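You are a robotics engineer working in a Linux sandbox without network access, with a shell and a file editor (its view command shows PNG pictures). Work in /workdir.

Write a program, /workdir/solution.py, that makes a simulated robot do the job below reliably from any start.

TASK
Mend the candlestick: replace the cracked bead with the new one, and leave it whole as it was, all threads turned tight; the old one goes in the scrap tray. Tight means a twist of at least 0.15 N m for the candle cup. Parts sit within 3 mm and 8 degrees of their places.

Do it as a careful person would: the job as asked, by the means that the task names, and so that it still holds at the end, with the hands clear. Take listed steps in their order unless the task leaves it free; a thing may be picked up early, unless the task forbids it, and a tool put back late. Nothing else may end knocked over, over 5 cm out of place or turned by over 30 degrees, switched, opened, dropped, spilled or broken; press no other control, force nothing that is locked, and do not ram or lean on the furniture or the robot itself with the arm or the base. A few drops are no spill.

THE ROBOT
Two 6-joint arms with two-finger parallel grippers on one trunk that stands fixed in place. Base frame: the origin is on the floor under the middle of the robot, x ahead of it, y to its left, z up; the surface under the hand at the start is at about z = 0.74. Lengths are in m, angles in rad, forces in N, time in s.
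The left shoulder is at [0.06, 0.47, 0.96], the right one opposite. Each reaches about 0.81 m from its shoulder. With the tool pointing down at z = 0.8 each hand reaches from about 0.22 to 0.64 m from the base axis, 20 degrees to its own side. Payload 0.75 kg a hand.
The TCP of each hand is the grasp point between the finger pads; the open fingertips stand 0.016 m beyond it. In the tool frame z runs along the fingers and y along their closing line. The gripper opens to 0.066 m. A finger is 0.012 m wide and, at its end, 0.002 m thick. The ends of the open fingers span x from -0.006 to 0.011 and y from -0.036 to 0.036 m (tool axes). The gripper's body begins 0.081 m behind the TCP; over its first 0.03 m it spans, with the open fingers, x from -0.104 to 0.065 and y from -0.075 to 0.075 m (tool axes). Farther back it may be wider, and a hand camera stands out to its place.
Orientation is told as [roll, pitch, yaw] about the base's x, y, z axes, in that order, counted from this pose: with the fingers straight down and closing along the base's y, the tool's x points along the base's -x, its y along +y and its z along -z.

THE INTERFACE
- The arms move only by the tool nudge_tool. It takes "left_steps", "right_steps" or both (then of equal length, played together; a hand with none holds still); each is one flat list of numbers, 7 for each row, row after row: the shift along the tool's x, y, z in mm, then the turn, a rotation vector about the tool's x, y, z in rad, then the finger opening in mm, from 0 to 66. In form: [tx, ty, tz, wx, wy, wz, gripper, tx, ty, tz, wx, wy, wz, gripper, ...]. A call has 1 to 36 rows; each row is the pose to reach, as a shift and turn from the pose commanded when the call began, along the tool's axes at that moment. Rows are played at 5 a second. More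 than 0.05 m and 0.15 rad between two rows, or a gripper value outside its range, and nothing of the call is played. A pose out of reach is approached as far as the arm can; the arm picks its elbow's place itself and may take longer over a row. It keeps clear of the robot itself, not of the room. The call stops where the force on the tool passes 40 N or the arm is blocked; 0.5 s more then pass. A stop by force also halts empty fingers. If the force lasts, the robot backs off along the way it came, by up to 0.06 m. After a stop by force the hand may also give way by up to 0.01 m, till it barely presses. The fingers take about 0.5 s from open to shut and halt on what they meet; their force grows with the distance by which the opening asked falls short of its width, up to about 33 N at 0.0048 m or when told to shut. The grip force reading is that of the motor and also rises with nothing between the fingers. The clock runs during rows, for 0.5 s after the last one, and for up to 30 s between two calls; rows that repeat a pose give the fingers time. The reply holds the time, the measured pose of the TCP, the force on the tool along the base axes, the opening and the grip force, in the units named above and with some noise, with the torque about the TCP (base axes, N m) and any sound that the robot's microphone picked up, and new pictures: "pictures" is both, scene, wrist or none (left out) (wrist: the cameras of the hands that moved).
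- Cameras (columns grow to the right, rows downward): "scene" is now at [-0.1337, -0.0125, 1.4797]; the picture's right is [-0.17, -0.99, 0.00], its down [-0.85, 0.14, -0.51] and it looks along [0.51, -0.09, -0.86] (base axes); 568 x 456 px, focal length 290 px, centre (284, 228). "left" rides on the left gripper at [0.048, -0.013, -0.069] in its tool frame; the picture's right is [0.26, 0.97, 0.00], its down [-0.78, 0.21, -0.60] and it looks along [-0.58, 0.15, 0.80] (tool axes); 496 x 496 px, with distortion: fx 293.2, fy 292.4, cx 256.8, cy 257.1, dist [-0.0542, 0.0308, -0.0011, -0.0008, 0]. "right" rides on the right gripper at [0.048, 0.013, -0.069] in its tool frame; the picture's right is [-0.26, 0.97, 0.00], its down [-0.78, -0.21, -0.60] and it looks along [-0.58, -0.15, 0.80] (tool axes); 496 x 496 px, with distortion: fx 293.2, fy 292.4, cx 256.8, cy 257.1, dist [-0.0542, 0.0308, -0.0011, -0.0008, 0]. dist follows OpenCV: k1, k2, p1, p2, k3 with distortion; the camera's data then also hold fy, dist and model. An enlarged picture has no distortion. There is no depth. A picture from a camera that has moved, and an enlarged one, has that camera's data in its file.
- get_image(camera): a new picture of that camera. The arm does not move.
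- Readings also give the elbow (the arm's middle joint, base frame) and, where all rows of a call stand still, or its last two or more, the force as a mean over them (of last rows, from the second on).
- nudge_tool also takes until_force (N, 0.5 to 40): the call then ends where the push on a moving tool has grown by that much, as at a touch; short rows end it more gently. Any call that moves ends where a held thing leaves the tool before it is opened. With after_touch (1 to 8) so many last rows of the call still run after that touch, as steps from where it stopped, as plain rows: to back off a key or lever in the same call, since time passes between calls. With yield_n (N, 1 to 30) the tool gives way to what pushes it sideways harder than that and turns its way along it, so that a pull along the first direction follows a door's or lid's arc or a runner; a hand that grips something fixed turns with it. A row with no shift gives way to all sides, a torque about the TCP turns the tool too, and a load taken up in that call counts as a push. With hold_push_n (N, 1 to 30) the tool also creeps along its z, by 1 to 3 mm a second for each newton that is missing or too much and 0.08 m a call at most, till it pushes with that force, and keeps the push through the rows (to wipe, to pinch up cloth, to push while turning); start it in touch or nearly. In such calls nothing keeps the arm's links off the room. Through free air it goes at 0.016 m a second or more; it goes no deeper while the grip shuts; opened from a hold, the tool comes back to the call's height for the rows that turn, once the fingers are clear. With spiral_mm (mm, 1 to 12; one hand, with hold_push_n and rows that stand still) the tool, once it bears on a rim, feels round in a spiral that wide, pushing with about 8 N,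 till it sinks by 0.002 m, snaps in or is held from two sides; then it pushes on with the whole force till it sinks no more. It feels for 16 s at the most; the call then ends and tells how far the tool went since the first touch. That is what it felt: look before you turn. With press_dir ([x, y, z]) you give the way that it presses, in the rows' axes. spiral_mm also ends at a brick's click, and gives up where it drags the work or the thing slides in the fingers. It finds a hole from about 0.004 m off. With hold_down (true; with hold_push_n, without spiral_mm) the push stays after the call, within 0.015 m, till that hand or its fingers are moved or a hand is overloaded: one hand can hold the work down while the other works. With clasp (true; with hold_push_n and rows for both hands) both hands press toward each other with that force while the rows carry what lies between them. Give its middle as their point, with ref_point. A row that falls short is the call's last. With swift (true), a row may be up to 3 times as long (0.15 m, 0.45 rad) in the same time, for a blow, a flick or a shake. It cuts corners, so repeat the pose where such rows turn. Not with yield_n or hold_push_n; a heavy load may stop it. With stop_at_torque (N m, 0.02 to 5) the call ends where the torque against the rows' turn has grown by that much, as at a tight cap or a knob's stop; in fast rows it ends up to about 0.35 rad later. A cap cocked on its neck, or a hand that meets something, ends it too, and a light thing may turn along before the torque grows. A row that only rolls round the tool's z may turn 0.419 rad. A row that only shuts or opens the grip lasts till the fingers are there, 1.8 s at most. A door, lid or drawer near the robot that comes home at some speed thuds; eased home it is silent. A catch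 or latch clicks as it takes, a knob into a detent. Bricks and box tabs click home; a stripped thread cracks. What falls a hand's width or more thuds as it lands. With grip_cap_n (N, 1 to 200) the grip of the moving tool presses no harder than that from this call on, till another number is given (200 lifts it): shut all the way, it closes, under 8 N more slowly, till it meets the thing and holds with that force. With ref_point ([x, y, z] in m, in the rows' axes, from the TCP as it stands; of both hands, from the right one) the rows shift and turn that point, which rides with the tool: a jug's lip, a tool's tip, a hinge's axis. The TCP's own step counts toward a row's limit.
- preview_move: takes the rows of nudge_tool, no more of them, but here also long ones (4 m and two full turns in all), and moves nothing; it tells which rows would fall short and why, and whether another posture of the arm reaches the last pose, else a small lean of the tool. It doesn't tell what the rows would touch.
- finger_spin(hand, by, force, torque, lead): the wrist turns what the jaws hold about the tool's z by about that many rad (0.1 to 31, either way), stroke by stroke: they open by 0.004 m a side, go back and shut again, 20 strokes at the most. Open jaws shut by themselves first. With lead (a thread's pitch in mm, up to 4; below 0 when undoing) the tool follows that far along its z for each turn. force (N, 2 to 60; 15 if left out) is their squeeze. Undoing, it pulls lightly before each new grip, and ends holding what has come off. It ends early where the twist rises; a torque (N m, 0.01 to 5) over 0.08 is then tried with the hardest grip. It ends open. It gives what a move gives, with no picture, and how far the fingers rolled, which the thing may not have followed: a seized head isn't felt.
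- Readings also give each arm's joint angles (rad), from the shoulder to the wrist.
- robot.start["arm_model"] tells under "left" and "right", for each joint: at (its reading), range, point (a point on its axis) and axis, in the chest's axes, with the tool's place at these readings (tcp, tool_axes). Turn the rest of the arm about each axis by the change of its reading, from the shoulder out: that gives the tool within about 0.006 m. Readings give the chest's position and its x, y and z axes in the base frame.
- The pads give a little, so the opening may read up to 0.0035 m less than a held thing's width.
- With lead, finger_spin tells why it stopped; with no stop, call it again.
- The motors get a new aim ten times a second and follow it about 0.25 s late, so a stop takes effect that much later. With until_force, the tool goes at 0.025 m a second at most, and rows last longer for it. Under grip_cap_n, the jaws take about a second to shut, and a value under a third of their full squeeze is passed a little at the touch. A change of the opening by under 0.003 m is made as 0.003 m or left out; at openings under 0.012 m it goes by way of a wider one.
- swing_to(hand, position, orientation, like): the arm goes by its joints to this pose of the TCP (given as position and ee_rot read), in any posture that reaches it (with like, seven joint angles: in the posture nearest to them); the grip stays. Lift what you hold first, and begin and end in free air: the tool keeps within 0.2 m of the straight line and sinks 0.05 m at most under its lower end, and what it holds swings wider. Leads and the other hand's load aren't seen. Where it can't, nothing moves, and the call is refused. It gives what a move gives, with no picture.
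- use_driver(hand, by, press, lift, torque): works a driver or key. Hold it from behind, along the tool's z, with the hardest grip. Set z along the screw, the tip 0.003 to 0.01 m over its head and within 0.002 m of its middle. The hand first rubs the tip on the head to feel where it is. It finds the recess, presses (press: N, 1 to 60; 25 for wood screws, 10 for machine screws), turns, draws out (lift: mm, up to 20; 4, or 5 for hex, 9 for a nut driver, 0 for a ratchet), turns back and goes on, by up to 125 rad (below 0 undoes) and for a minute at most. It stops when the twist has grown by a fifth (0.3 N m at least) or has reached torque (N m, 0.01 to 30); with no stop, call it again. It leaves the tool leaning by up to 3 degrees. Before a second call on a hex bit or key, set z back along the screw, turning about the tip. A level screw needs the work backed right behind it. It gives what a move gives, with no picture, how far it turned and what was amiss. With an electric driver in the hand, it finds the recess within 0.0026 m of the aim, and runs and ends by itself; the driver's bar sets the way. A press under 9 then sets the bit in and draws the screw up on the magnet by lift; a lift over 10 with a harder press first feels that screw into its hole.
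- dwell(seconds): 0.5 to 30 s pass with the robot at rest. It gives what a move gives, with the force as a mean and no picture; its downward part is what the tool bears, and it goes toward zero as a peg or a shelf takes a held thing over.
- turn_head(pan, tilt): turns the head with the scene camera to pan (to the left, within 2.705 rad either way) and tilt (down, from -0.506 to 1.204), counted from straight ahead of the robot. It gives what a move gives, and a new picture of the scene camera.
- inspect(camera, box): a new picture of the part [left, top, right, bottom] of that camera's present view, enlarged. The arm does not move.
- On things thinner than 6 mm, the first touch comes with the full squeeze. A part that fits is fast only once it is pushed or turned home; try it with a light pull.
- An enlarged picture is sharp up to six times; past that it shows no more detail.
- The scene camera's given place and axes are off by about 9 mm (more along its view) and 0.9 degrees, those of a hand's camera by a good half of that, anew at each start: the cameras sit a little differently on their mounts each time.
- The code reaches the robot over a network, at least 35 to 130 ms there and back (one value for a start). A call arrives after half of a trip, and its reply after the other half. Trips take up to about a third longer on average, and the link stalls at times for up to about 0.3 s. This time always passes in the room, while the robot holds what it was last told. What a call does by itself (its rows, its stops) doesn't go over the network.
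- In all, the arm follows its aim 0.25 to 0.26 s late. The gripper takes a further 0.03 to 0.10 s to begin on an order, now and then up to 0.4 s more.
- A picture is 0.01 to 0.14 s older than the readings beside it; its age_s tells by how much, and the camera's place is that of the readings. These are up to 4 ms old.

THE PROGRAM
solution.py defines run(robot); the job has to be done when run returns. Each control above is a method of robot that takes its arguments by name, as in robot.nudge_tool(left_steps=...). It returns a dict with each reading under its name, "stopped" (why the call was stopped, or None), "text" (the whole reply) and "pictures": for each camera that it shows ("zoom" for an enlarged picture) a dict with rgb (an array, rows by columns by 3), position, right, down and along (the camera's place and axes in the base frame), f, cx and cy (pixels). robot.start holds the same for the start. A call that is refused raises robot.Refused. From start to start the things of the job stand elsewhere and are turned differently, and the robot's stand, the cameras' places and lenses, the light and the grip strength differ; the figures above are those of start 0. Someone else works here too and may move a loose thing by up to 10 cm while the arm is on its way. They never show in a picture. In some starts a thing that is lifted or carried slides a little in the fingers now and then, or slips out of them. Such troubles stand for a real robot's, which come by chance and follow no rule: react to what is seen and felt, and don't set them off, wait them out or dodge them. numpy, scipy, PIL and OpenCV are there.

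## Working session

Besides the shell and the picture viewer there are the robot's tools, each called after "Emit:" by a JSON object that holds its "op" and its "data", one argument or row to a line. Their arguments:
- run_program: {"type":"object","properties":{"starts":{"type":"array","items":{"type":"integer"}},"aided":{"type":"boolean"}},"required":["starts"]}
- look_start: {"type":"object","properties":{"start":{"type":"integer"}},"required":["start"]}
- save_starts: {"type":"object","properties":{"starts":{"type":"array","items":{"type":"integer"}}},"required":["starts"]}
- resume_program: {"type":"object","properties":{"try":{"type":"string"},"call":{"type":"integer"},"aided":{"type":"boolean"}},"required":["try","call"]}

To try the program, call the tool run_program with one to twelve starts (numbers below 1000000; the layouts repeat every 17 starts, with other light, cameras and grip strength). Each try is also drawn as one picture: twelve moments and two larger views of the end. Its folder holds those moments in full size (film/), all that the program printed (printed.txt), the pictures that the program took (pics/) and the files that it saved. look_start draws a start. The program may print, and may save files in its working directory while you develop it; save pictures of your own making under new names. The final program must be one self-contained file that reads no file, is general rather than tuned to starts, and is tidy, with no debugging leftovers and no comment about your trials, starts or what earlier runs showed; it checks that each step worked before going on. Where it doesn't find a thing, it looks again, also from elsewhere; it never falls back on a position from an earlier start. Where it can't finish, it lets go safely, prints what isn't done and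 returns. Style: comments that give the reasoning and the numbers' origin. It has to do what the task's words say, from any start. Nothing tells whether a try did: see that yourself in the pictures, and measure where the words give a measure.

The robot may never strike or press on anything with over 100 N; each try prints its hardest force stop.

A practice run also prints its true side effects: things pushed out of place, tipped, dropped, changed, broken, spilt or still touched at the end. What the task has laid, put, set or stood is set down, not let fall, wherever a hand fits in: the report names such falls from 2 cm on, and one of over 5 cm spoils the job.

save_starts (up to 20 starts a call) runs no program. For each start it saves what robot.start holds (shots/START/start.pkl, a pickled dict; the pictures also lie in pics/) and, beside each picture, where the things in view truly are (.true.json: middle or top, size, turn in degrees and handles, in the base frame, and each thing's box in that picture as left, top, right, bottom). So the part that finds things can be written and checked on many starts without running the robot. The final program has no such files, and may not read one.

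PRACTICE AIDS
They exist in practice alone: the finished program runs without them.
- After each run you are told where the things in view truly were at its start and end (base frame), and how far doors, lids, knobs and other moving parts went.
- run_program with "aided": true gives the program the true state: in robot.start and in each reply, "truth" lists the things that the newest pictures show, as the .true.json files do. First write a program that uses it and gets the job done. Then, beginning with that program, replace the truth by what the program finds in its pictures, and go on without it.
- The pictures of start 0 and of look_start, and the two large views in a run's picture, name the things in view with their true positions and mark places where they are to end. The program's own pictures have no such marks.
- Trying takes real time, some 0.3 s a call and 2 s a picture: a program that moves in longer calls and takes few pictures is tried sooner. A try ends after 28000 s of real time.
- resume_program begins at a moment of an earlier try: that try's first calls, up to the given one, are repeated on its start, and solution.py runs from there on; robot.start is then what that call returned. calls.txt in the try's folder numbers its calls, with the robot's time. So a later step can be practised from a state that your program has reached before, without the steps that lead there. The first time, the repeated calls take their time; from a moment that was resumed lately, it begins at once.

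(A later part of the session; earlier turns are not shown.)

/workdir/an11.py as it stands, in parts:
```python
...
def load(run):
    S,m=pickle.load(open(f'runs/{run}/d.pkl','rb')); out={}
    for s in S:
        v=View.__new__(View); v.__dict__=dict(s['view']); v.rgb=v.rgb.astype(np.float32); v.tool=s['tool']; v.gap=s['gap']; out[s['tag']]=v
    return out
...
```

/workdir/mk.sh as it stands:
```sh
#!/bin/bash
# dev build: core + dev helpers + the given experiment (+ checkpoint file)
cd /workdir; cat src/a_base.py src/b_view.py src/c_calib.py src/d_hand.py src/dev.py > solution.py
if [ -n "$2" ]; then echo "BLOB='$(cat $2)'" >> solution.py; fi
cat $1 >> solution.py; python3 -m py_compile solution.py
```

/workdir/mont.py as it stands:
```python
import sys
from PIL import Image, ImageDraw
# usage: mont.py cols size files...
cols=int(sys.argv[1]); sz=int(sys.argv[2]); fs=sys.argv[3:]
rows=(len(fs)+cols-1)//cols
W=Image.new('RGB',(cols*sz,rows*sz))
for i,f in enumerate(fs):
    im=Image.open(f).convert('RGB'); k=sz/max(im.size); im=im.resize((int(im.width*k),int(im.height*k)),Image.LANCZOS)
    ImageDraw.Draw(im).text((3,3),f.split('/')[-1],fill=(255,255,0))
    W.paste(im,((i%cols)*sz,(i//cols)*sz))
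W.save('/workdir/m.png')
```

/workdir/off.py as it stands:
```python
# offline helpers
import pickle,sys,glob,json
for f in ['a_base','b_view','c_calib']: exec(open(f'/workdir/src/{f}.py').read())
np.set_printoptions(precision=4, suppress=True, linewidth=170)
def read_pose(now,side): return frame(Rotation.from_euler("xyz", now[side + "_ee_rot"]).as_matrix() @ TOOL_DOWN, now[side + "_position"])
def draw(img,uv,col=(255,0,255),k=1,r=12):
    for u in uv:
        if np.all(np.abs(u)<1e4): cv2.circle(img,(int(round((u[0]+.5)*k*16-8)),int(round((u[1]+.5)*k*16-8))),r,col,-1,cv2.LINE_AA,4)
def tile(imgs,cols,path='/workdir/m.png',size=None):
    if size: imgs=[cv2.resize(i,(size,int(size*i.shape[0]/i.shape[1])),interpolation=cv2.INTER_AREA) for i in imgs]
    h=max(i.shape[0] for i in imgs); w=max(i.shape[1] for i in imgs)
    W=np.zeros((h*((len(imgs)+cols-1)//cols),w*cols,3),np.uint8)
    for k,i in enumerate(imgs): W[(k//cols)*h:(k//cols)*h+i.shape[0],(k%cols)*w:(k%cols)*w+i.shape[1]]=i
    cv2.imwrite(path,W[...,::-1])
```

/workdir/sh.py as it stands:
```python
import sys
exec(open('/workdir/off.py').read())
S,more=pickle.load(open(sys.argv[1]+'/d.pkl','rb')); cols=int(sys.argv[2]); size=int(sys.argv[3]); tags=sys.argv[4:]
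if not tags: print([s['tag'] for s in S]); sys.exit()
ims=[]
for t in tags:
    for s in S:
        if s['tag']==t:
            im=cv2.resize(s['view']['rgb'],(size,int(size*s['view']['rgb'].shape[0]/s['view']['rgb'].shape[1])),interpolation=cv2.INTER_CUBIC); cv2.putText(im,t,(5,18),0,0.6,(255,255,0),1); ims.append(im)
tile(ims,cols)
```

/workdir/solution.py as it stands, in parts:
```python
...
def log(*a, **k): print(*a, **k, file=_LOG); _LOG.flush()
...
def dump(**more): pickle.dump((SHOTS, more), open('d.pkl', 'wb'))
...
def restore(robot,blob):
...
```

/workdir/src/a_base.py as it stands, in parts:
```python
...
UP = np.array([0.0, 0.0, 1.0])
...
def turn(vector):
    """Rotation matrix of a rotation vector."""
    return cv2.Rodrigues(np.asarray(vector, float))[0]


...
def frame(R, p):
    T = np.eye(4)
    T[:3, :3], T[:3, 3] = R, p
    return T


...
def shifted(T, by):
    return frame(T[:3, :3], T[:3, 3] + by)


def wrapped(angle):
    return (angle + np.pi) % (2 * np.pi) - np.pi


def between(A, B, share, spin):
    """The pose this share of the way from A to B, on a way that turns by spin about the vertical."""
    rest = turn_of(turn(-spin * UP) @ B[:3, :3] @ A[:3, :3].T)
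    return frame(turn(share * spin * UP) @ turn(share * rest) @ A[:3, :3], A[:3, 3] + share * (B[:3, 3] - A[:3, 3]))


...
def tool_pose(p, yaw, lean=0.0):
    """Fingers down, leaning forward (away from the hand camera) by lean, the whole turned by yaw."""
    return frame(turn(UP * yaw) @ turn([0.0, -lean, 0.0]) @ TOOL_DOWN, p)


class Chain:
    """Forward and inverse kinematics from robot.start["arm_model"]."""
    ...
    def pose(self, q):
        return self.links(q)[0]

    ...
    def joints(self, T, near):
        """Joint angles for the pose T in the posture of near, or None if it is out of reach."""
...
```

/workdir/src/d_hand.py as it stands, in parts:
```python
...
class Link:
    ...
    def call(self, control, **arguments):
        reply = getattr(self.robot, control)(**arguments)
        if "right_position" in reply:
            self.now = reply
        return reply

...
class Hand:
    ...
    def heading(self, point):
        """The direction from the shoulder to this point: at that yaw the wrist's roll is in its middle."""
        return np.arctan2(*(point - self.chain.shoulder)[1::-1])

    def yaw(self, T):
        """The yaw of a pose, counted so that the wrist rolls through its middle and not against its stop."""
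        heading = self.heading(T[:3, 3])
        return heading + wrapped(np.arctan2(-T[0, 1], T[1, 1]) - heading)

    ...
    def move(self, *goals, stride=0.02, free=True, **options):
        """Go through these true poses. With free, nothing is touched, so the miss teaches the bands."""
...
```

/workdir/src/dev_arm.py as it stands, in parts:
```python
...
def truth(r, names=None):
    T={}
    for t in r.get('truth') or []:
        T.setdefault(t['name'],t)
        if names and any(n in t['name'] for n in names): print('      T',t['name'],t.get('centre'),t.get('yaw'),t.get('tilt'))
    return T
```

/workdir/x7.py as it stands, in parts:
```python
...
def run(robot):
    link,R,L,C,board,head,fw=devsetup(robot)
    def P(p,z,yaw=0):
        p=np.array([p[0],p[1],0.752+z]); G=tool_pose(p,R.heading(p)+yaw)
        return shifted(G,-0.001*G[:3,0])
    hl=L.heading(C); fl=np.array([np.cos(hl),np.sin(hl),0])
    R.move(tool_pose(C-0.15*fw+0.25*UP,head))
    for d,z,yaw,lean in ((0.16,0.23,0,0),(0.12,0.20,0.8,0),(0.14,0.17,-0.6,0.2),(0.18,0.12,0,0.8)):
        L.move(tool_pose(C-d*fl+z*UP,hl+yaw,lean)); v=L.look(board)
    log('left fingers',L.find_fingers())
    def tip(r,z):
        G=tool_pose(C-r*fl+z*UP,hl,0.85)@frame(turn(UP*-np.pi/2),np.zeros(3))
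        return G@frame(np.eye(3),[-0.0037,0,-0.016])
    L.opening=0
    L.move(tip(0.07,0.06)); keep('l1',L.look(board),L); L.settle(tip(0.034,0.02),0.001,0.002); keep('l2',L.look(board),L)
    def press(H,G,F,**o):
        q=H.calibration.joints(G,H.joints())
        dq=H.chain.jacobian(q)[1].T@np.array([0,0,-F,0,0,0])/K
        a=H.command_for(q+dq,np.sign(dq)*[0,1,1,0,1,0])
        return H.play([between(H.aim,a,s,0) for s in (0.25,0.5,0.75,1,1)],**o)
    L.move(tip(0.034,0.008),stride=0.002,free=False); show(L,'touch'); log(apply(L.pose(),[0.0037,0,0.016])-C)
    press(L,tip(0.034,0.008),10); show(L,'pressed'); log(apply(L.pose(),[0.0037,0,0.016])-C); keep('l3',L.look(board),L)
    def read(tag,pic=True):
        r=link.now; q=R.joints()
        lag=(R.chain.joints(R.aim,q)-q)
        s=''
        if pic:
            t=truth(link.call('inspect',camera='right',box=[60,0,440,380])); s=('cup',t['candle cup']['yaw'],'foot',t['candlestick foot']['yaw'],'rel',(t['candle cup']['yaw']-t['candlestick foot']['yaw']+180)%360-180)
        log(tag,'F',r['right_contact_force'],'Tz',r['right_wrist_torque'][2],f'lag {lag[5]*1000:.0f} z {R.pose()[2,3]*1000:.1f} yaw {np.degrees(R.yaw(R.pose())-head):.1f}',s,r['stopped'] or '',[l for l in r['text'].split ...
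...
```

View /workdir/m.png

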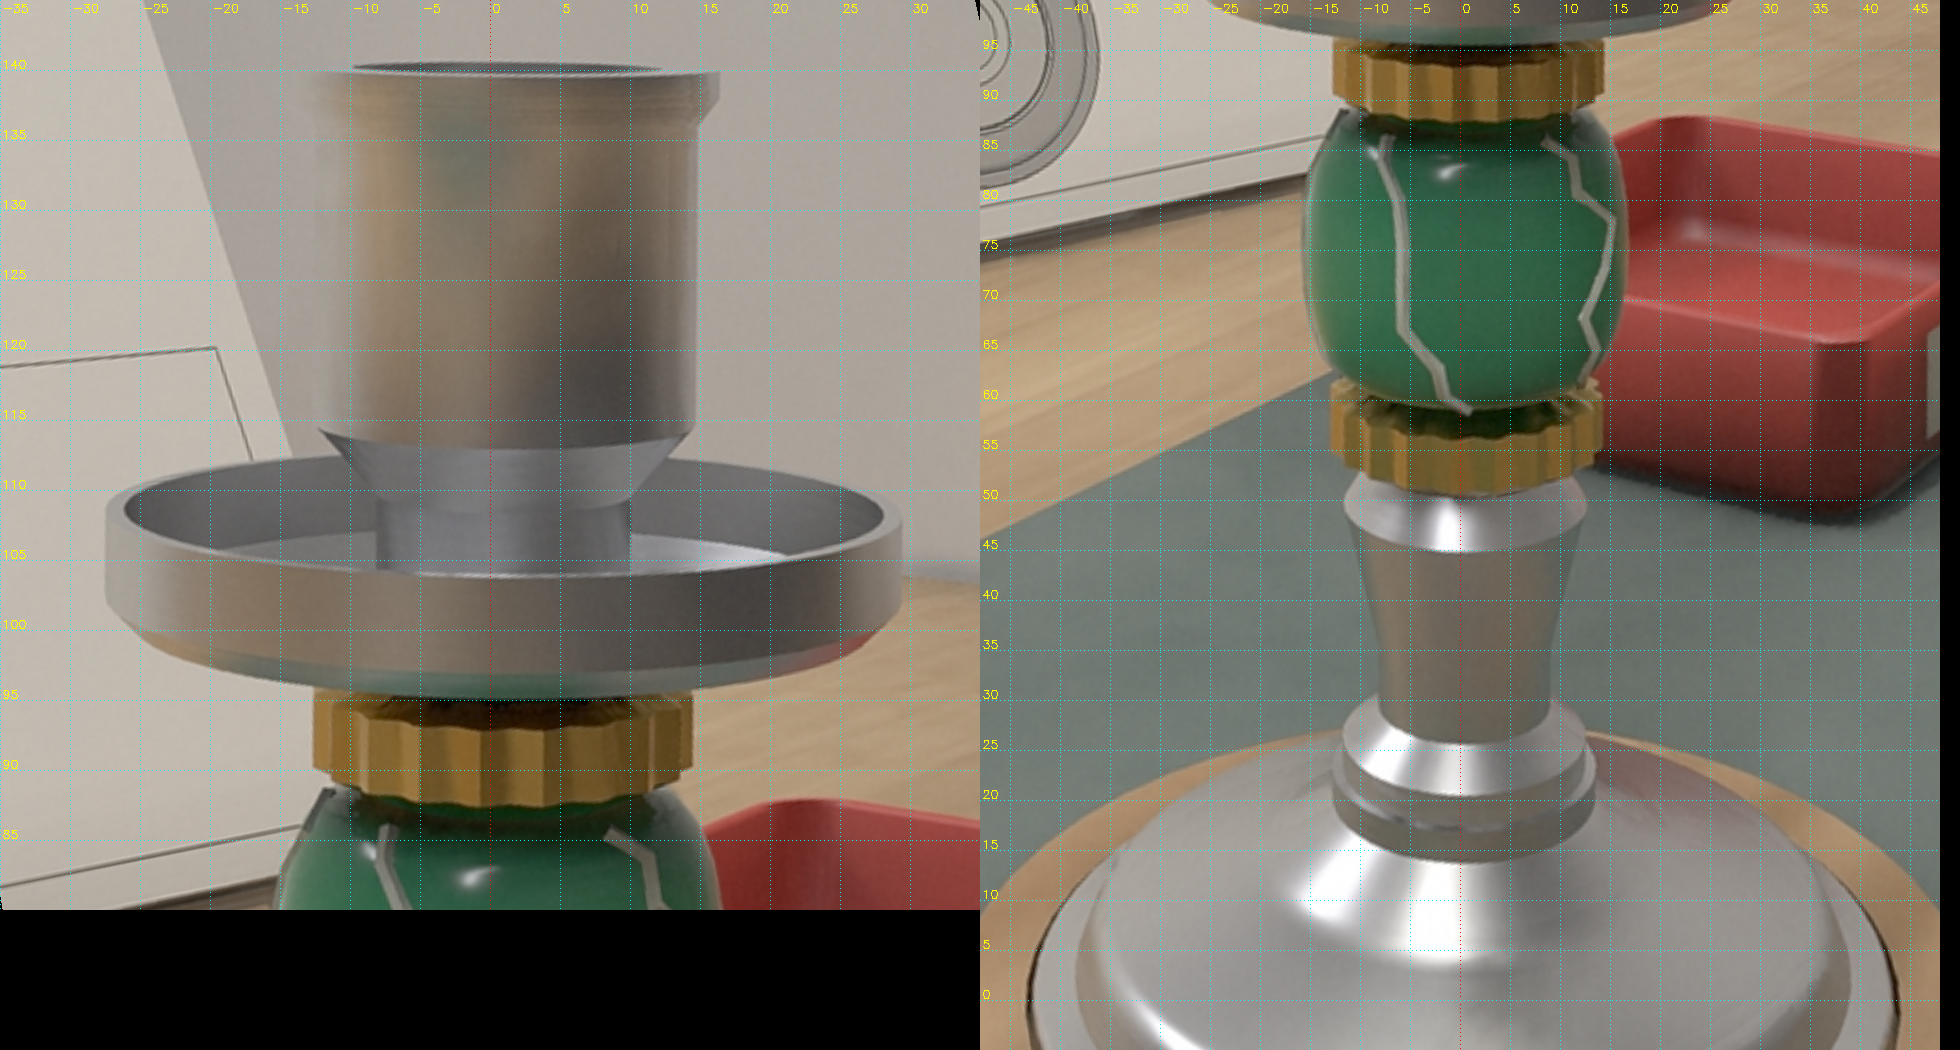

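```bash
cd /workdir && cat runs/017_start1/log.txt | cut -c1-200; tail -4 runs/017_start1/calls.txt; ls runs/017_start1/pics | tail -6; python3 - <<'EOF'
exec(open('/workdir/off.py').read())
st=pickle.load(open('shots/1/start.pkl','rb')); ch=Chain(st,'left'); print(ch.range, ch.shoulder)
C=np.array([0.38,-0.048,0.752]); hl=np.arctan2(*(C-ch.shoulder)[1::-1]); fl=np.array([np.cos(hl),np.sin(hl),0])
def tip(r,z):
    G=tool_pose(C-r*fl+z*UP,hl,0.85)@frame(turn(UP*-np.pi/2),np.zeros(3))
    return G@frame(np.eye(3),[-0.0037,0,-0.016])
q=np.array([hl,0.3,1.3,0,1.4,0]); q=ch.joints(tool_pose(C-0.18*fl+0.2*UP,hl,0.),q); print(q)
A=tool_pose(C-0.18*fl+0.12*UP,hl,0.8); q=ch.joints(A,q); print(q)
B=tip(0.07,0.06); yaw=lambda T: hl+wrapped(np.arctan2(-T[0,1],T[1,1])-hl); spin=yaw(B)-yaw(A); print(spin)
for s in np.linspace(0,1,11): q=ch.joints(between(A,B,s,spin),q); print(q)
print(ch.joints(tip(0.034,0.008),q))
EOF
python3 mont.py 3 500 $(ls runs/017_start1/pics/*left.png | tail -2) runs/017_start1/film/11*.png
```

```text
fingers False [0. 0. 0.]
fingers True [ 0.0039  0.0008 -0.0061]
True (np.int64(75), np.int64(142), 70)
True (np.int64(72), np.int64(151), 9)
True (np.int64(68), np.int64(110), 6)
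True (np.int64(90), np.int64(97), 6)
left fingers False
23 39.0 s get_image
24 39.1 s get_image
25 40.3 s nudge_tool
26 40.4 s get_image
029_left.json
029_left.png
030_left.json
030_left.png
032_left.json
032_left.png
[[-3.0543  3.0543]
 [-1.8151  1.2217]
 [ 0.0349  3.1067]
 [-3.0543  3.0543]
 [-1.8326  2.1991]
 [-3.0543  3.0543]] [0.0601 0.47   0.9599]
[ 1.0175  0.279   1.5623  0.0001  1.3012 -0.0008]
[ 1.0175  0.1434  2.3386 -0.0004 -0.1395 -0.0003]
1.5707963267948966
[ 1.0175  0.1434  2.3386 -0.0004 -0.1395 -0.0003]
[ 1.0311  0.1772  2.2606  0.9111 -0.0404 -0.7531]
[ 1.0329  0.2154  2.1877  2.6277 -0.0785 -2.3137]
[ 1.0267  0.2546  2.1228  2.9478 -0.1392 -2.4787]
[ 1.0158  0.2929  2.0693  3.1221 -0.1758 -2.4977]
[ 1.0035  0.3289  2.0293  3.2752 -0.1855 -2.4949]
[ 0.9924  0.3627  2.0032  3.4492 -0.1679 -2.5126]
[ 0.9851  0.3948  1.9901  3.717  -0.1256 -2.6241]
[ 0.9841  0.4271  1.9873  4.4019 -0.0744 -3.1528]
[ 0.9911  0.4618  1.9906  5.7174 -0.0983 -4.312 ]
[ 1.0076  0.502   1.995   6.2427 -0.2054 -4.68  ]
[ 1.0084  0.7111  1.8203  6.2512 -0.2399 -4.688 ]
```

View /workdir/m.png

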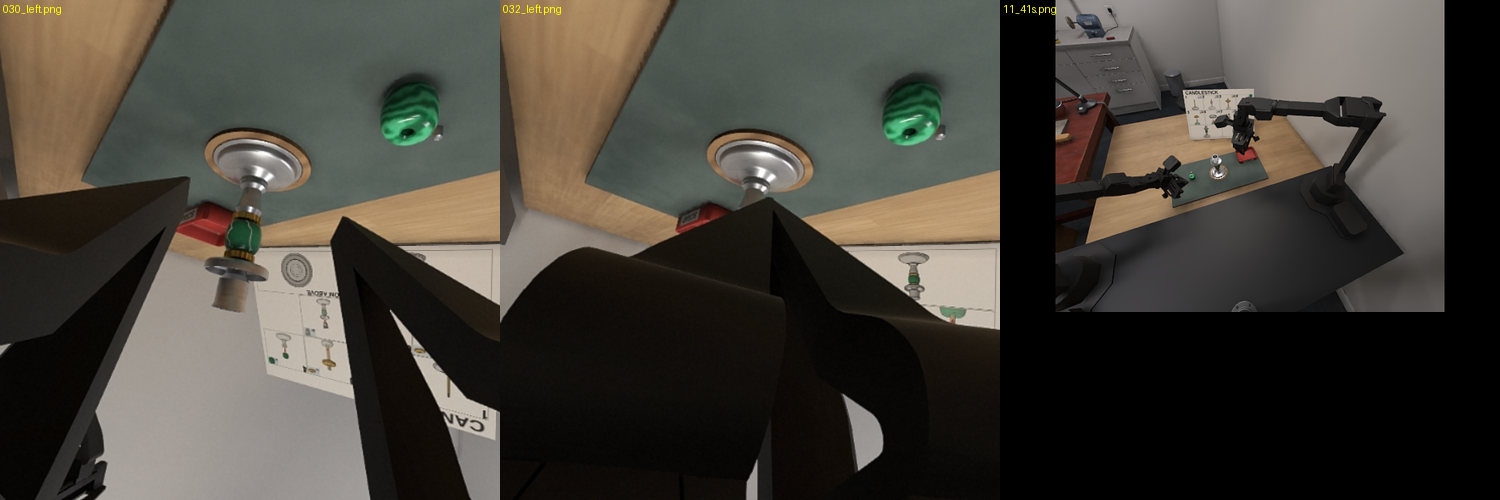

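```bash
cd /workdir && python3 - <<'EOF'
exec(open('/workdir/off.py').read())
st=pickle.load(open('shots/1/start.pkl','rb')); ch=Chain(st,'left')
for C in ([0.38,-0.048,0.752],[0.48,-0.098,0.752],[0.33,-0.048,0.752],[0.43,-0.148,0.752]):
  C=np.array(C); hl=np.arctan2(*(C-ch.shoulder)[1::-1])
  for dh,roll,lean in ((0.7,-1,0.85),(0.7,1,0.85),(-0.6,1,0.85),(-0.6,-1,0.85)):
    a=hl+dh; fl=np.array([np.cos(a),np.sin(a),0])
    def tip(r,z):
        G=tool_pose(C-r*fl+z*UP,a,lean)@frame(turn(UP*roll*np.pi/2),np.zeros(3))
        return G@frame(np.eye(3),[-0.0037,0,-0.016])
    q=np.array([hl,0.3,1.3,0,1.4,0]); f0=np.array([np.cos(hl),np.sin(hl),0])
    A=tool_pose(C-0.18*f0+0.15*UP,hl,0.); q=ch.joints(A,q)
    B=tip(0.07,0.06); yaw=lambda T: hl+wrapped(np.arctan2(-T[0,1],T[1,1])-hl); spin=yaw(B)-yaw(A); Q=[]
    for s in np.linspace(0,1,21):
        q=ch.joints(between(A,B,s,spin),q); Q.append(q)
        if q is None: break
    print(C[:2],dh,roll,None if q is None else (np.abs(np.array(Q)[:,4]).min().round(2),ch.joints(tip(0.034,0.008),q)), 'camera side',B[:3,0].round(2))
EOF
```

```text
[ 0.38  -0.048] 0.7 -1 (np.float64(0.26), array([ 1.2818,  0.8375,  1.5282, -1.3228,  0.6898,  3.5837])) camera side [-0.31 -0.95 -0.  ]
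[ 0.38  -0.048] 0.7 1 (np.float64(0.76), array([ 1.2907,  0.8522,  1.495 , -1.2961,  0.7021,  0.4161])) camera side [ 0.31  0.95 -0.  ]
[ 0.38  -0.048] -0.6 1 (np.float64(0.2), array([ 0.7799,  0.8029,  1.6064,  1.4514,  0.5965, -3.6304])) camera side [ 1.   -0.05 -0.  ]
[ 0.38  -0.048] -0.6 -1 (np.float64(0.66), array([ 0.7691,  0.8155,  1.5779,  1.4206,  0.6073, -0.4616])) camera side [-1.    0.05 -0.  ]
[ 0.48  -0.098] 0.7 -1 (np.float64(0.45), array([ 1.1535,  1.1361,  0.8823, -0.9832,  0.7999,  3.0911])) camera side [-0.23 -0.97 -0.  ]
[ 0.48  -0.098] 0.7 1 (np.float64(0.85), array([ 1.1614,  1.1652,  0.8213, -0.9589,  0.8254, -0.0811])) camera side [ 0.23  0.97 -0.  ]
[ 0.48  -0.098] -0.6 1 (np.float64(0.4), array([ 0.7381,  1.0742,  1.0127,  1.0406,  0.6709, -3.0928])) camera side [ 1.    0.04 -0.  ]
[ 0.48  -0.098] -0.6 -1 (np.float64(0.72), array([0.7287, 1.0958, 0.967 , 1.0161, 0.692 , 0.0746])) camera side [-1.   -0.04 -0.  ]
[ 0.33  -0.048] 0.7 -1 (np.float64(0.22), array([ 1.3691,  0.784 ,  1.6498, -1.396 ,  0.685 ,  3.6921])) camera side [-0.38 -0.92 -0.  ]
[ 0.33  -0.048] 0.7 1 (np.float64(0.76), array([ 1.3783,  0.7975,  1.6188, -1.3682,  0.6955,  0.5242])) camera side [ 0.38  0.92 -0.  ]
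[ 0.33  -0.048] -0.6 1 (np.float64(0.17), array([ 0.8394,  0.7522,  1.7236,  1.5395,  0.6001, -3.7493])) camera side [ 0.99 -0.12 -0.  ]
[ 0.33  -0.048] -0.6 -1 (np.float64(0.66), array([ 0.8282,  0.7638,  1.6966,  1.5074,  0.6092, -0.58  ])) camera side [-0.99  0.12 -0.  ]
[ 0.43  -0.148] 0.7 -1 (np.float64(0.48), array([ 1.2456,  1.2069,  0.7345, -0.9241,  0.8406,  3.0014])) camera side [-0.33 -0.95 -0.  ]
[ 0.43  -0.148] 0.7 1 (np.float64(0.88), array([ 1.2533,  1.2451,  0.6551, -0.8974,  0.8732, -0.177 ])) camera side [ 0.33  0.95 -0.  ]
[ 0.43  -0.148] -0.6 1 (np.float64(0.43), array([ 0.8402,  1.1317,  0.8915,  0.9742,  0.7015, -3.0041])) camera side [ 1.   -0.06 -0.  ]
[ 0.43  -0.148] -0.6 -1 (np.float64(0.74), array([0.831 , 1.1572, 0.8379, 0.9497, 0.7259, 0.165 ])) camera side [-1.    0.06 -0.  ]
```

```bash
cd /workdir && python3 - <<'EOF'
s=open('x7.py').read()
s=s.replace("(0.14,0.17,-0.6,0.2),(0.18,0.12,0,0.8)):","(0.14,0.17,-0.6,0.2),(0.15,0.15,0.4,0.3)):")
s=s.replace("""    def tip(r,z):
        G=tool_pose(C-r*fl+z*UP,hl,0.85)@frame(turn(UP*-np.pi/2),np.zeros(3))""","""    hl+=0.7; fl=np.array([np.cos(hl),np.sin(hl),0])
    def tip(r,z):
        G=tool_pose(C-r*fl+z*UP,hl,0.85)@frame(turn(UP*np.pi/2),np.zeros(3))""")
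s=s.replace("L.opening=0\n","L.opening=0; L.move(tip(0.10,0.12))\n")
open('x7.py','w').write(s)
EOF
./mk.sh x7.py
```

```text
(no output)
```

Emit:
{"op": "run_program", "data": {
  "starts": [1],
  "aided": true
}}

```text
start 1: the program ran to its end; ended at 154 s after 155 calls; force stops 0; side effects: candle foot is still touched; candle sconce is still touched; picture: runs/018_start1/film.png
truly, at the start (base frame, m): silver stem middle [0.38, -0.048, 0.791], turned -90.0 degrees; gilt collar middle [0.38, -0.048, 0.81], turned -90.0 degrees; new bead middle [0.388, 0.09, 0.765], turned 30.0 degrees; drip pan middle [0.38, -0.048, 0.855], turned -90.0 degrees; candle cup middle [0.38, -0.048, 0.873], turned -90.0 degrees; cracked bead middle [0.38, -0.048, 0.828], turned -90.0 degrees; candle scrap top [0.44, -0.228, 0.756], turned -90.0 degrees; candlestick foot middle [0.38, -0.048, 0.808], turned -90.0 degrees; repair board middle [0.38, -0.048, 0.75], turned -90.0 degrees; scrap tray middle [0.44, -0.228, 0.766], turned -90.0 degrees
truly, at the end (base frame, m): silver stem middle [0.379, -0.047, 0.79], turned -90.0 degrees; gilt collar middle [0.379, -0.047, 0.809], turned -90.0 degrees; new bead middle [0.388, 0.09, 0.765], turned 30.0 degrees; drip pan middle [0.38, -0.047, 0.854], turned -90.0 degrees; candle cup middle [0.38, -0.047, 0.872], turned -79.0 degrees; cracked bead middle [0.379, -0.047, 0.827], turned -90.0 degrees; candle scrap top [0.44, -0.228, 0.756], turned -90.0 degrees; candlestick foot middle [0.379, -0.047, 0.808], turned -90.0 degrees; repair board middle [0.38, -0.048, 0.75], turned -90.0 degrees; scrap tray middle [0.44, -0.228, 0.766], turned -90.0 degrees; candlestick leaflet middle [0.734, -0.16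, 0.873], turned -105.0 degrees
```

```bash
cd /workdir && cat $(ls -d runs/* | tail -1)/log.txt | cut -c1-220 | sed 's/np.float64//g' | tail -n +7; python3 sh.py $(ls -d runs/* | tail -1) 4 480 l1 l2 l3 scene
```

```text
left fingers True
touch t 50.4 true [336.2 -37.7 775.9] F [-4.1, 7.9, 9.0] T [0.1, -0.13, 0.05] gap 0.0 gf 24.4 stop None
[-0.0311  0.0101  0.0135]
pressed t 52.0 true [336.2 -37.9 775.7] F [3.6, -4.2, 20.0] T [0.09, -0.49, -0.09] gap 0.0 gf 23.9 stop None
[-0.0315  0.0099  0.0129]
gripped F [3.6, 3.8, 0.5] Tz -0.01 lag 1 z 885.2 yaw 0.1 ('cup', -90.0, 'foot', -90.0, 'rel', 0.0)  []
CHECKPOINT held 51
a 1.7 F [-3.2, -3.3, -0.2] Tz -0.03 lag -5 z 885.3 yaw 1.4 ('cup', -89.0, 'foot', -90.0, 'rel', 1.0)  []
a 3.4 F [-0.2, -0.5, 0.1] Tz -0.02 lag -8 z 885.3 yaw 3.0 ('cup', -87.0, 'foot', -90.0, 'rel', 3.0)  []
a 5.2 F [1.3, 1.0, 0.2] Tz -0.03 lag -8 z 885.4 yaw 4.8 ('cup', -85.0, 'foot', -90.0, 'rel', 5.0)  []
a 6.9 F [2.9, 3.3, -0.6] Tz -0.04 lag -4 z 885.3 yaw 6.7 ('cup', -83.0, 'foot', -90.0, 'rel', 7.0)  []
a 8.6 F [1.0, 1.9, 0.6] Tz -0.01 lag -4 z 885.3 yaw 8.4 ('cup', -82.0, 'foot', -90.0, 'rel', 8.0)  []
a 10.3 F [-2.0, -3.1, -1.5] Tz -0.01 lag -3 z 885.4 yaw 10.2 ('cup', -80.0, 'foot', -90.0, 'rel', 10.0)  []
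a 12.0 F [-1.5, -0.6, 1.3] Tz 0.0 lag -3 z 885.3 yaw 11.9 ('cup', -78.0, 'foot', -90.0, 'rel', 12.0)  []
a 13.8 F [-1.1, -0.5, -1.5] Tz -0.03 lag -3 z 885.5 yaw 13.6 ('cup', -76.0, 'foot', -90.0, 'rel', 14.0)  []
a 15.5 F [-4.6, -4.3, 0.2] Tz -0.06 lag -6 z 885.4 yaw 15.2 ('cup', -75.0, 'foot', -90.0, 'rel', 15.0)  []
a 17.2 F [-0.8, -0.5, 0.4] Tz -0.03 lag -5 z 885.5 yaw 17.1 ('cup', -73.0, 'foot', -90.0, 'rel', 17.0)  []
tighten
a 14.3 F [-1.0, -2.5, -0.6] Tz 0.02 lag -2 z 885.4 yaw 14.2 ('cup', -76.0, 'foot', -90.0, 'rel', 14.0)  []
a 11.5 F [1.3, 2.6, 0.2] Tz 0.03 lag 3 z 885.4 yaw 11.7 ('cup', -79.0, 'foot', -90.0, 'rel', 11.0)  []
a 8.6 F [-0.6, -0.1, -2.5] Tz 0.03 lag 6 z 885.4 yaw 9.0 ('cup', -81.0, 'foot', -90.0, 'rel', 9.0)  []
a 5.7 F [4.6, 6.1, -0.3] Tz 0.04 lag 2 z 885.4 yaw 5.9 ('cup', -84.0, 'foot', -90.0, 'rel', 6.0)  []
a 2.9 F [2.4, 2.4, 0.3] Tz 0.03 lag 6 z 885.4 yaw 3.2 ('cup', -87.0, 'foot', -90.0, 'rel', 3.0)  []
a 0.0 F [1.8, 2.7, 0.1] Tz 0.05 lag 9 z 885.4 yaw 0.5 ('cup', -90.0, 'foot', -90.0, 'rel', 0.0)  []
a -2.9 F [2.4, 1.4, -0.4] Tz 0.05 lag 7 z 885.4 yaw -2.5 ('cup', -93.0, 'foot', -90.0, 'rel', -3.0)  []
a -5.7 F [0.8, 0.3, -1.9] Tz 0.08 lag 10 z 885.4 yaw -5.1 ('cup', -95.0, 'foot', -90.0, 'rel', -5.0)  []
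a -8.6 F [-2.3, -3.0, -7.9] Tz 0.0 lag 4 z 885.4 yaw -8.3 ('cup', -98.0, 'foot', -90.0, 'rel', -8.0)  []
a -11.5 F [-0.3, -1.5, -5.1] Tz 0.02 lag 6 z 885.4 yaw -11.1 ('cup', -101.0, 'foot', -90.0, 'rel', -11.0)  []
a -14.3 F [2.3, 4.2, 0.4] Tz 0.02 lag 9 z 885.4 yaw -13.8 ('cup', -104.0, 'foot', -90.0, 'rel', -14.0)  []
a -17.2 F [-1.0, 0.0, -1.9] Tz 0.03 lag 4 z 885.4 yaw -16.9 ('cup', -107.0, 'foot', -90.0, 'rel', -17.0)  []
a -20.1 F [1.1, 0.4, -0.5] Tz 0.07 lag 11 z 885.3 yaw -19.4 ('cup', -109.0, 'foot', -90.0, 'rel', -19.0)  []
a -22.9 F [-4.2, -5.7, -6.9] Tz -0.05 lag 3 z 885.4 yaw -22.7 ('cup', -113.0, 'foot', -90.0, 'rel', -23.0)  []
a -25.8 F [1.4, 1.0, -2.6] Tz 0.03 lag 5 z 885.4 yaw -25.4 ('cup', -116.0, 'foot', -90.0, 'rel', -26.0)  []
a -28.6 F [-2.9, -2.4, -4.8] Tz 0.0 lag 6 z 885.4 yaw -28.2 ('cup', -118.0, 'foot', -90.0, 'rel', -28.0)  []
a -31.5 F [-2.0, -1.5, -3.7] Tz 0.02 lag 2 z 885.4 yaw -31.3 ('cup', -121.0, 'foot', -90.0, 'rel', -31.0)  []
a -34.4 F [-1.9, -0.5, -5.1] Tz 0.06 lag 2 z 885.3 yaw -34.2 ('cup', -124.0, 'foot', -90.0, 'rel', -34.0)  []
a -37.2 F [3.5, 4.9, 0.3] Tz 0.01 lag 3 z 885.3 yaw -37.0 ('cup', -127.0, 'foot', -90.0, 'rel', -37.0)  []
a -40.1 F [-0.5, 1.6, -2.0] Tz 0.07 lag 10 z 885.3 yaw -39.5 ('cup', -130.0, 'foot', -90.0, 'rel', -40.0)  []
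a -43.0 F [1.4, 3.2, 0.2] Tz 0.04 lag 6 z 885.3 yaw -42.6 ('cup', -133.0, 'foot', -90.0, 'rel', -43.0)  []
a -45.8 F [2.0, 4.2, 1.1] Tz 0.07 lag 12 z 885.3 yaw -45.1 ('cup', -135.0, 'foot', -90.0, 'rel', -45.0)  []
loosen
a -43.0 F [-0.7, -1.8, -6.2] Tz -0.06 lag -4 z 885.4 yaw -43.1 ('cup', -133.0, 'foot', -90.0, 'rel', -43.0)  []
a -40.1 F [-2.6, -3.4, -4.8] Tz 0.01 lag -3 z 885.3 yaw -40.2 ('cup', -130.0, 'foot', -90.0, 'rel', -40.0)  []
a -37.2 F [3.1, 3.9, -1.5] Tz -0.04 lag -4 z 885.4 yaw -37.4 ('cup', -127.0, 'foot', -90.0, 'rel', -37.0)  []
a -34.4 F [2.3, 2.4, -2.5] Tz 0.0 lag -6 z 885.4 yaw -34.6 ('cup', -125.0, 'foot', -90.0, 'rel', -35.0)  []
a -31.5 F [-3.1, -4.4, 0.2] Tz 0.0 lag -1 z 885.4 yaw -31.5 ('cup', -121.0, 'foot', -90.0, 'rel', -31.0)  []
a -28.6 F [1.5, 1.7, -0.8] Tz -0.05 lag -4 z 885.4 yaw -28.8 ('cup', -119.0, 'foot', -90.0, 'rel', -29.0)  []
a -25.8 F [-0.2, -0.9, -0.8] Tz -0.03 lag -4 z 885.4 yaw -25.9 ('cup', -116.0, 'foot', -90.0, 'rel', -26.0)  []
a -22.9 F [0.9, 1.0, -1.2] Tz -0.06 lag -5 z 885.4 yaw -23.1 ('cup', -113.0, 'foot', -90.0, 'rel', -23.0)  []
a -20.1 F [0.6, 2.7, 0.1] Tz 0.01 lag -4 z 885.4 yaw -20.2 ('cup', -110.0, 'foot', -90.0, 'rel', -20.0)  []
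a -17.2 F [3.6, 3.1, -0.7] Tz -0.03 lag -5 z 885.4 yaw -17.4 ('cup', -107.0, 'foot', -90.0, 'rel', -17.0)  []
a -14.3 F [-0.8, -1.0, -2.4] Tz -0.01 lag -5 z 885.5 yaw -14.6 ('cup', -105.0, 'foot', -90.0, 'rel', -15.0)  []
a -11.5 F [-2.2, -2.3, -0.4] Tz -0.01 lag -1 z 885.4 yaw -11.4 ('cup', -101.0, 'foot', -90.0, 'rel', -11.0)  []
a -8.6 F [-1.3, -1.3, -1.3] Tz -0.02 lag -8 z 885.5 yaw -8.9 ('cup', -99.0, 'foot', -90.0, 'rel', -9.0)  []
a -5.7 F [0.5, -0.2, -2.9] Tz -0.02 lag -4 z 885.5 yaw -5.9 ('cup', -96.0, 'foot', -90.0, 'rel', -6.0)  []
a -2.9 F [-4.5, -5.9, 0.1] Tz 0.0 lag -0 z 885.5 yaw -2.8 ('cup', -93.0, 'foot', -90.0, 'rel', -3.0)  []
a 0.0 F [-4.4, -2.8, -0.4] Tz -0.06 lag -4 z 885.5 yaw -0.2 ('cup', -90.0, 'foot', -90.0, 'rel', 0.0)  []
a 2.9 F [2.3, 3.4, 0.9] Tz -0.06 lag -5 z 885.6 yaw 2.7 ('cup', -87.0, 'foot', -90.0, 'rel', 3.0)  []
a 5.7 F [-6.5, -6.8, -0.1] Tz -0.01 lag -3 z 885.5 yaw 5.6 ('cup', -84.0, 'foot', -90.0, 'rel', 6.0)  []
a 8.6 F [3.5, 5.1, -0.5] Tz -0.02 lag -4 z 885.5 yaw 8.4 ('cup', -82.0, 'foot', -90.0, 'rel', 8.0)  []
a 11.5 F [5.0, 6.5, -0.9] Tz 0.04 lag -0 z 885.5 yaw 11.5 ('cup', -79.0, 'foot', -90.0, 'rel', 11.0)  []
left t 154.3 true [335.3 -36.7 775.8] F [0.5, 0.3, 21.5] T [0.04, -0.33, 0.02] gap 0.0 gf 24.6 stop None
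```

```bash
cd /workdir && cat > x8.py <<'EOF'
K=np.array([43,265,227,10.4,37,8.])
def run(robot):
    link,R,L,m=restore(robot,BLOB); C=m['C']; head=m['head']; board=frame(np.eye(3),C)
    def P(p,z,yaw=0):
        p=np.array([p[0],p[1],0.752+z]); G=tool_pose(p,R.heading(p)+yaw)
        return shifted(G,-0.001*G[:3,0])
    def read(tag,pic=True):
        r=link.now; q=R.joints()
        lag=(R.chain.joints(R.aim,q)-q)
        s=''
        if pic:
            t=truth(link.call('inspect',camera='right',box=[60,0,440,380])); s=('foot',t['candlestick foot']['yaw'],'rel',(t['candle cup']['yaw']-t['candlestick foot']['yaw']+180)%360-180,'pan',t['drip pan']['yaw'],t['drip pan']['centre'][2],t['candle cup']['centre'][2])
        log(tag,'Fz',r['right_contact_force'][2],'Tz',r['right_wrist_torque'][2],f'lag {lag[5]*1000:.0f} z {R.pose()[2,3]*1000:.1f} yaw {np.degrees(R.yaw(R.pose())-head):.1f}',*s,r['stopped'] or '',[l for l in r['text'].split(chr(10)) if 'sound' in l or 'hear' in l or 'crack' in l] or '')
        return lag[5]
    z=0.134
    def sweep(a0,a1,step,count=99):
        n=0
        for a in np.arange(a0,a1,step)+step:
            R.move(P(C,z,a),free=False); n+=abs(read(f'a {np.degrees(a):.1f}'))>0.025
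            if n>=count: break
        return a
    log('tighten'); a=sweep(0,-2.8,-0.09,8); log('loosen'); a=sweep(a,a+1.2,0.05); log('tighten'); a=sweep(a,-2.8,-0.09,5)
    dump(C=C)
EOF
./mk.sh x8.py runs/018_start1/ck_held.txt; python3 sh.py runs/018_start1 4 480 l1 l2 l3 scene
```

```text
(no output)
```

View /workdir/m.png

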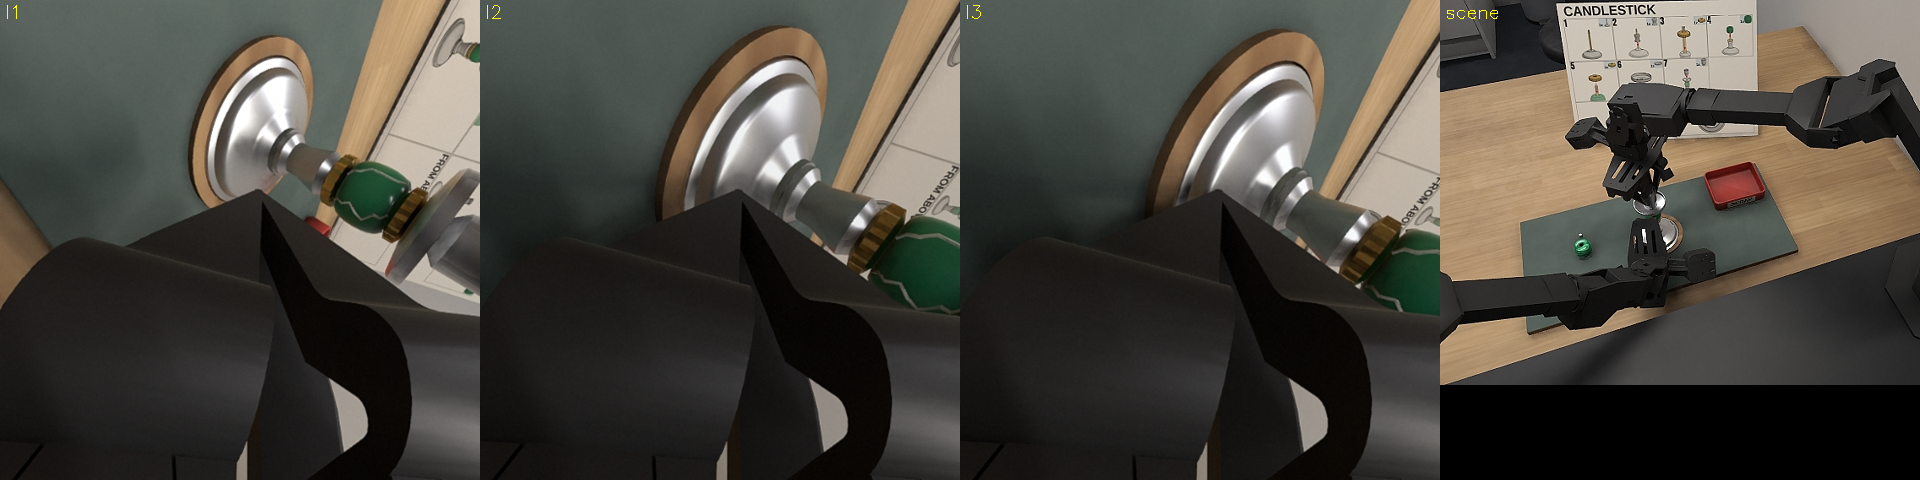

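Emit:
{"op": "resume_program", "data": {
  "try": "runs/018_start1",
  "call": 51,
  "aided": true
}}

```text
start 1: the program ran to its end; ended at 180 s after 138 calls; force stops 0; side effects: candle foot is still touched; candle sconce is still touched; picture: runs/019_start1/film.png
truly, at the start (base frame, m): silver stem middle [0.38, -0.048, 0.791], turned -90.0 degrees; gilt collar middle [0.38, -0.048, 0.81], turned -90.0 degrees; new bead middle [0.388, 0.09, 0.765], turned 30.0 degrees; drip pan middle [0.38, -0.048, 0.855], turned -90.0 degrees; candle cup middle [0.38, -0.048, 0.873], turned -90.0 degrees; cracked bead middle [0.38, -0.048, 0.828], turned -90.0 degrees; candle scrap top [0.44, -0.228, 0.756], turned -90.0 degrees; candlestick foot middle [0.38, -0.048, 0.808], turned -90.0 degrees; repair board middle [0.38, -0.048, 0.75], turned -90.0 degrees; scrap tray middle [0.44, -0.228, 0.766], turned -90.0 degrees
truly, at the end (base frame, m): silver stem middle [0.379, -0.048, 0.79], turned -91.0 degrees; gilt collar middle [0.379, -0.048, 0.809], turned -91.0 degrees; new bead middle [0.387, 0.09, 0.765], turned 30.0 degrees; drip pan middle [0.38, -0.048, 0.854], turned -91.0 degrees; candle cup middle [0.38, -0.048, 0.872], turned 108.0 degrees; cracked bead middle [0.379, -0.048, 0.827], turned -91.0 degrees; candle scrap top [0.439, -0.228, 0.756], turned -90.0 degrees; candlestick foot middle [0.379, -0.048, 0.808], turned -91.0 degrees; repair board middle [0.379, -0.048, 0.75], turned -90.0 degrees; scrap tray middle [0.439, -0.228, 0.766], turned -90.0 degrees; candlestick leaflet middle [0.734, -0.16, 0.873], turned -105.0 degrees
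```

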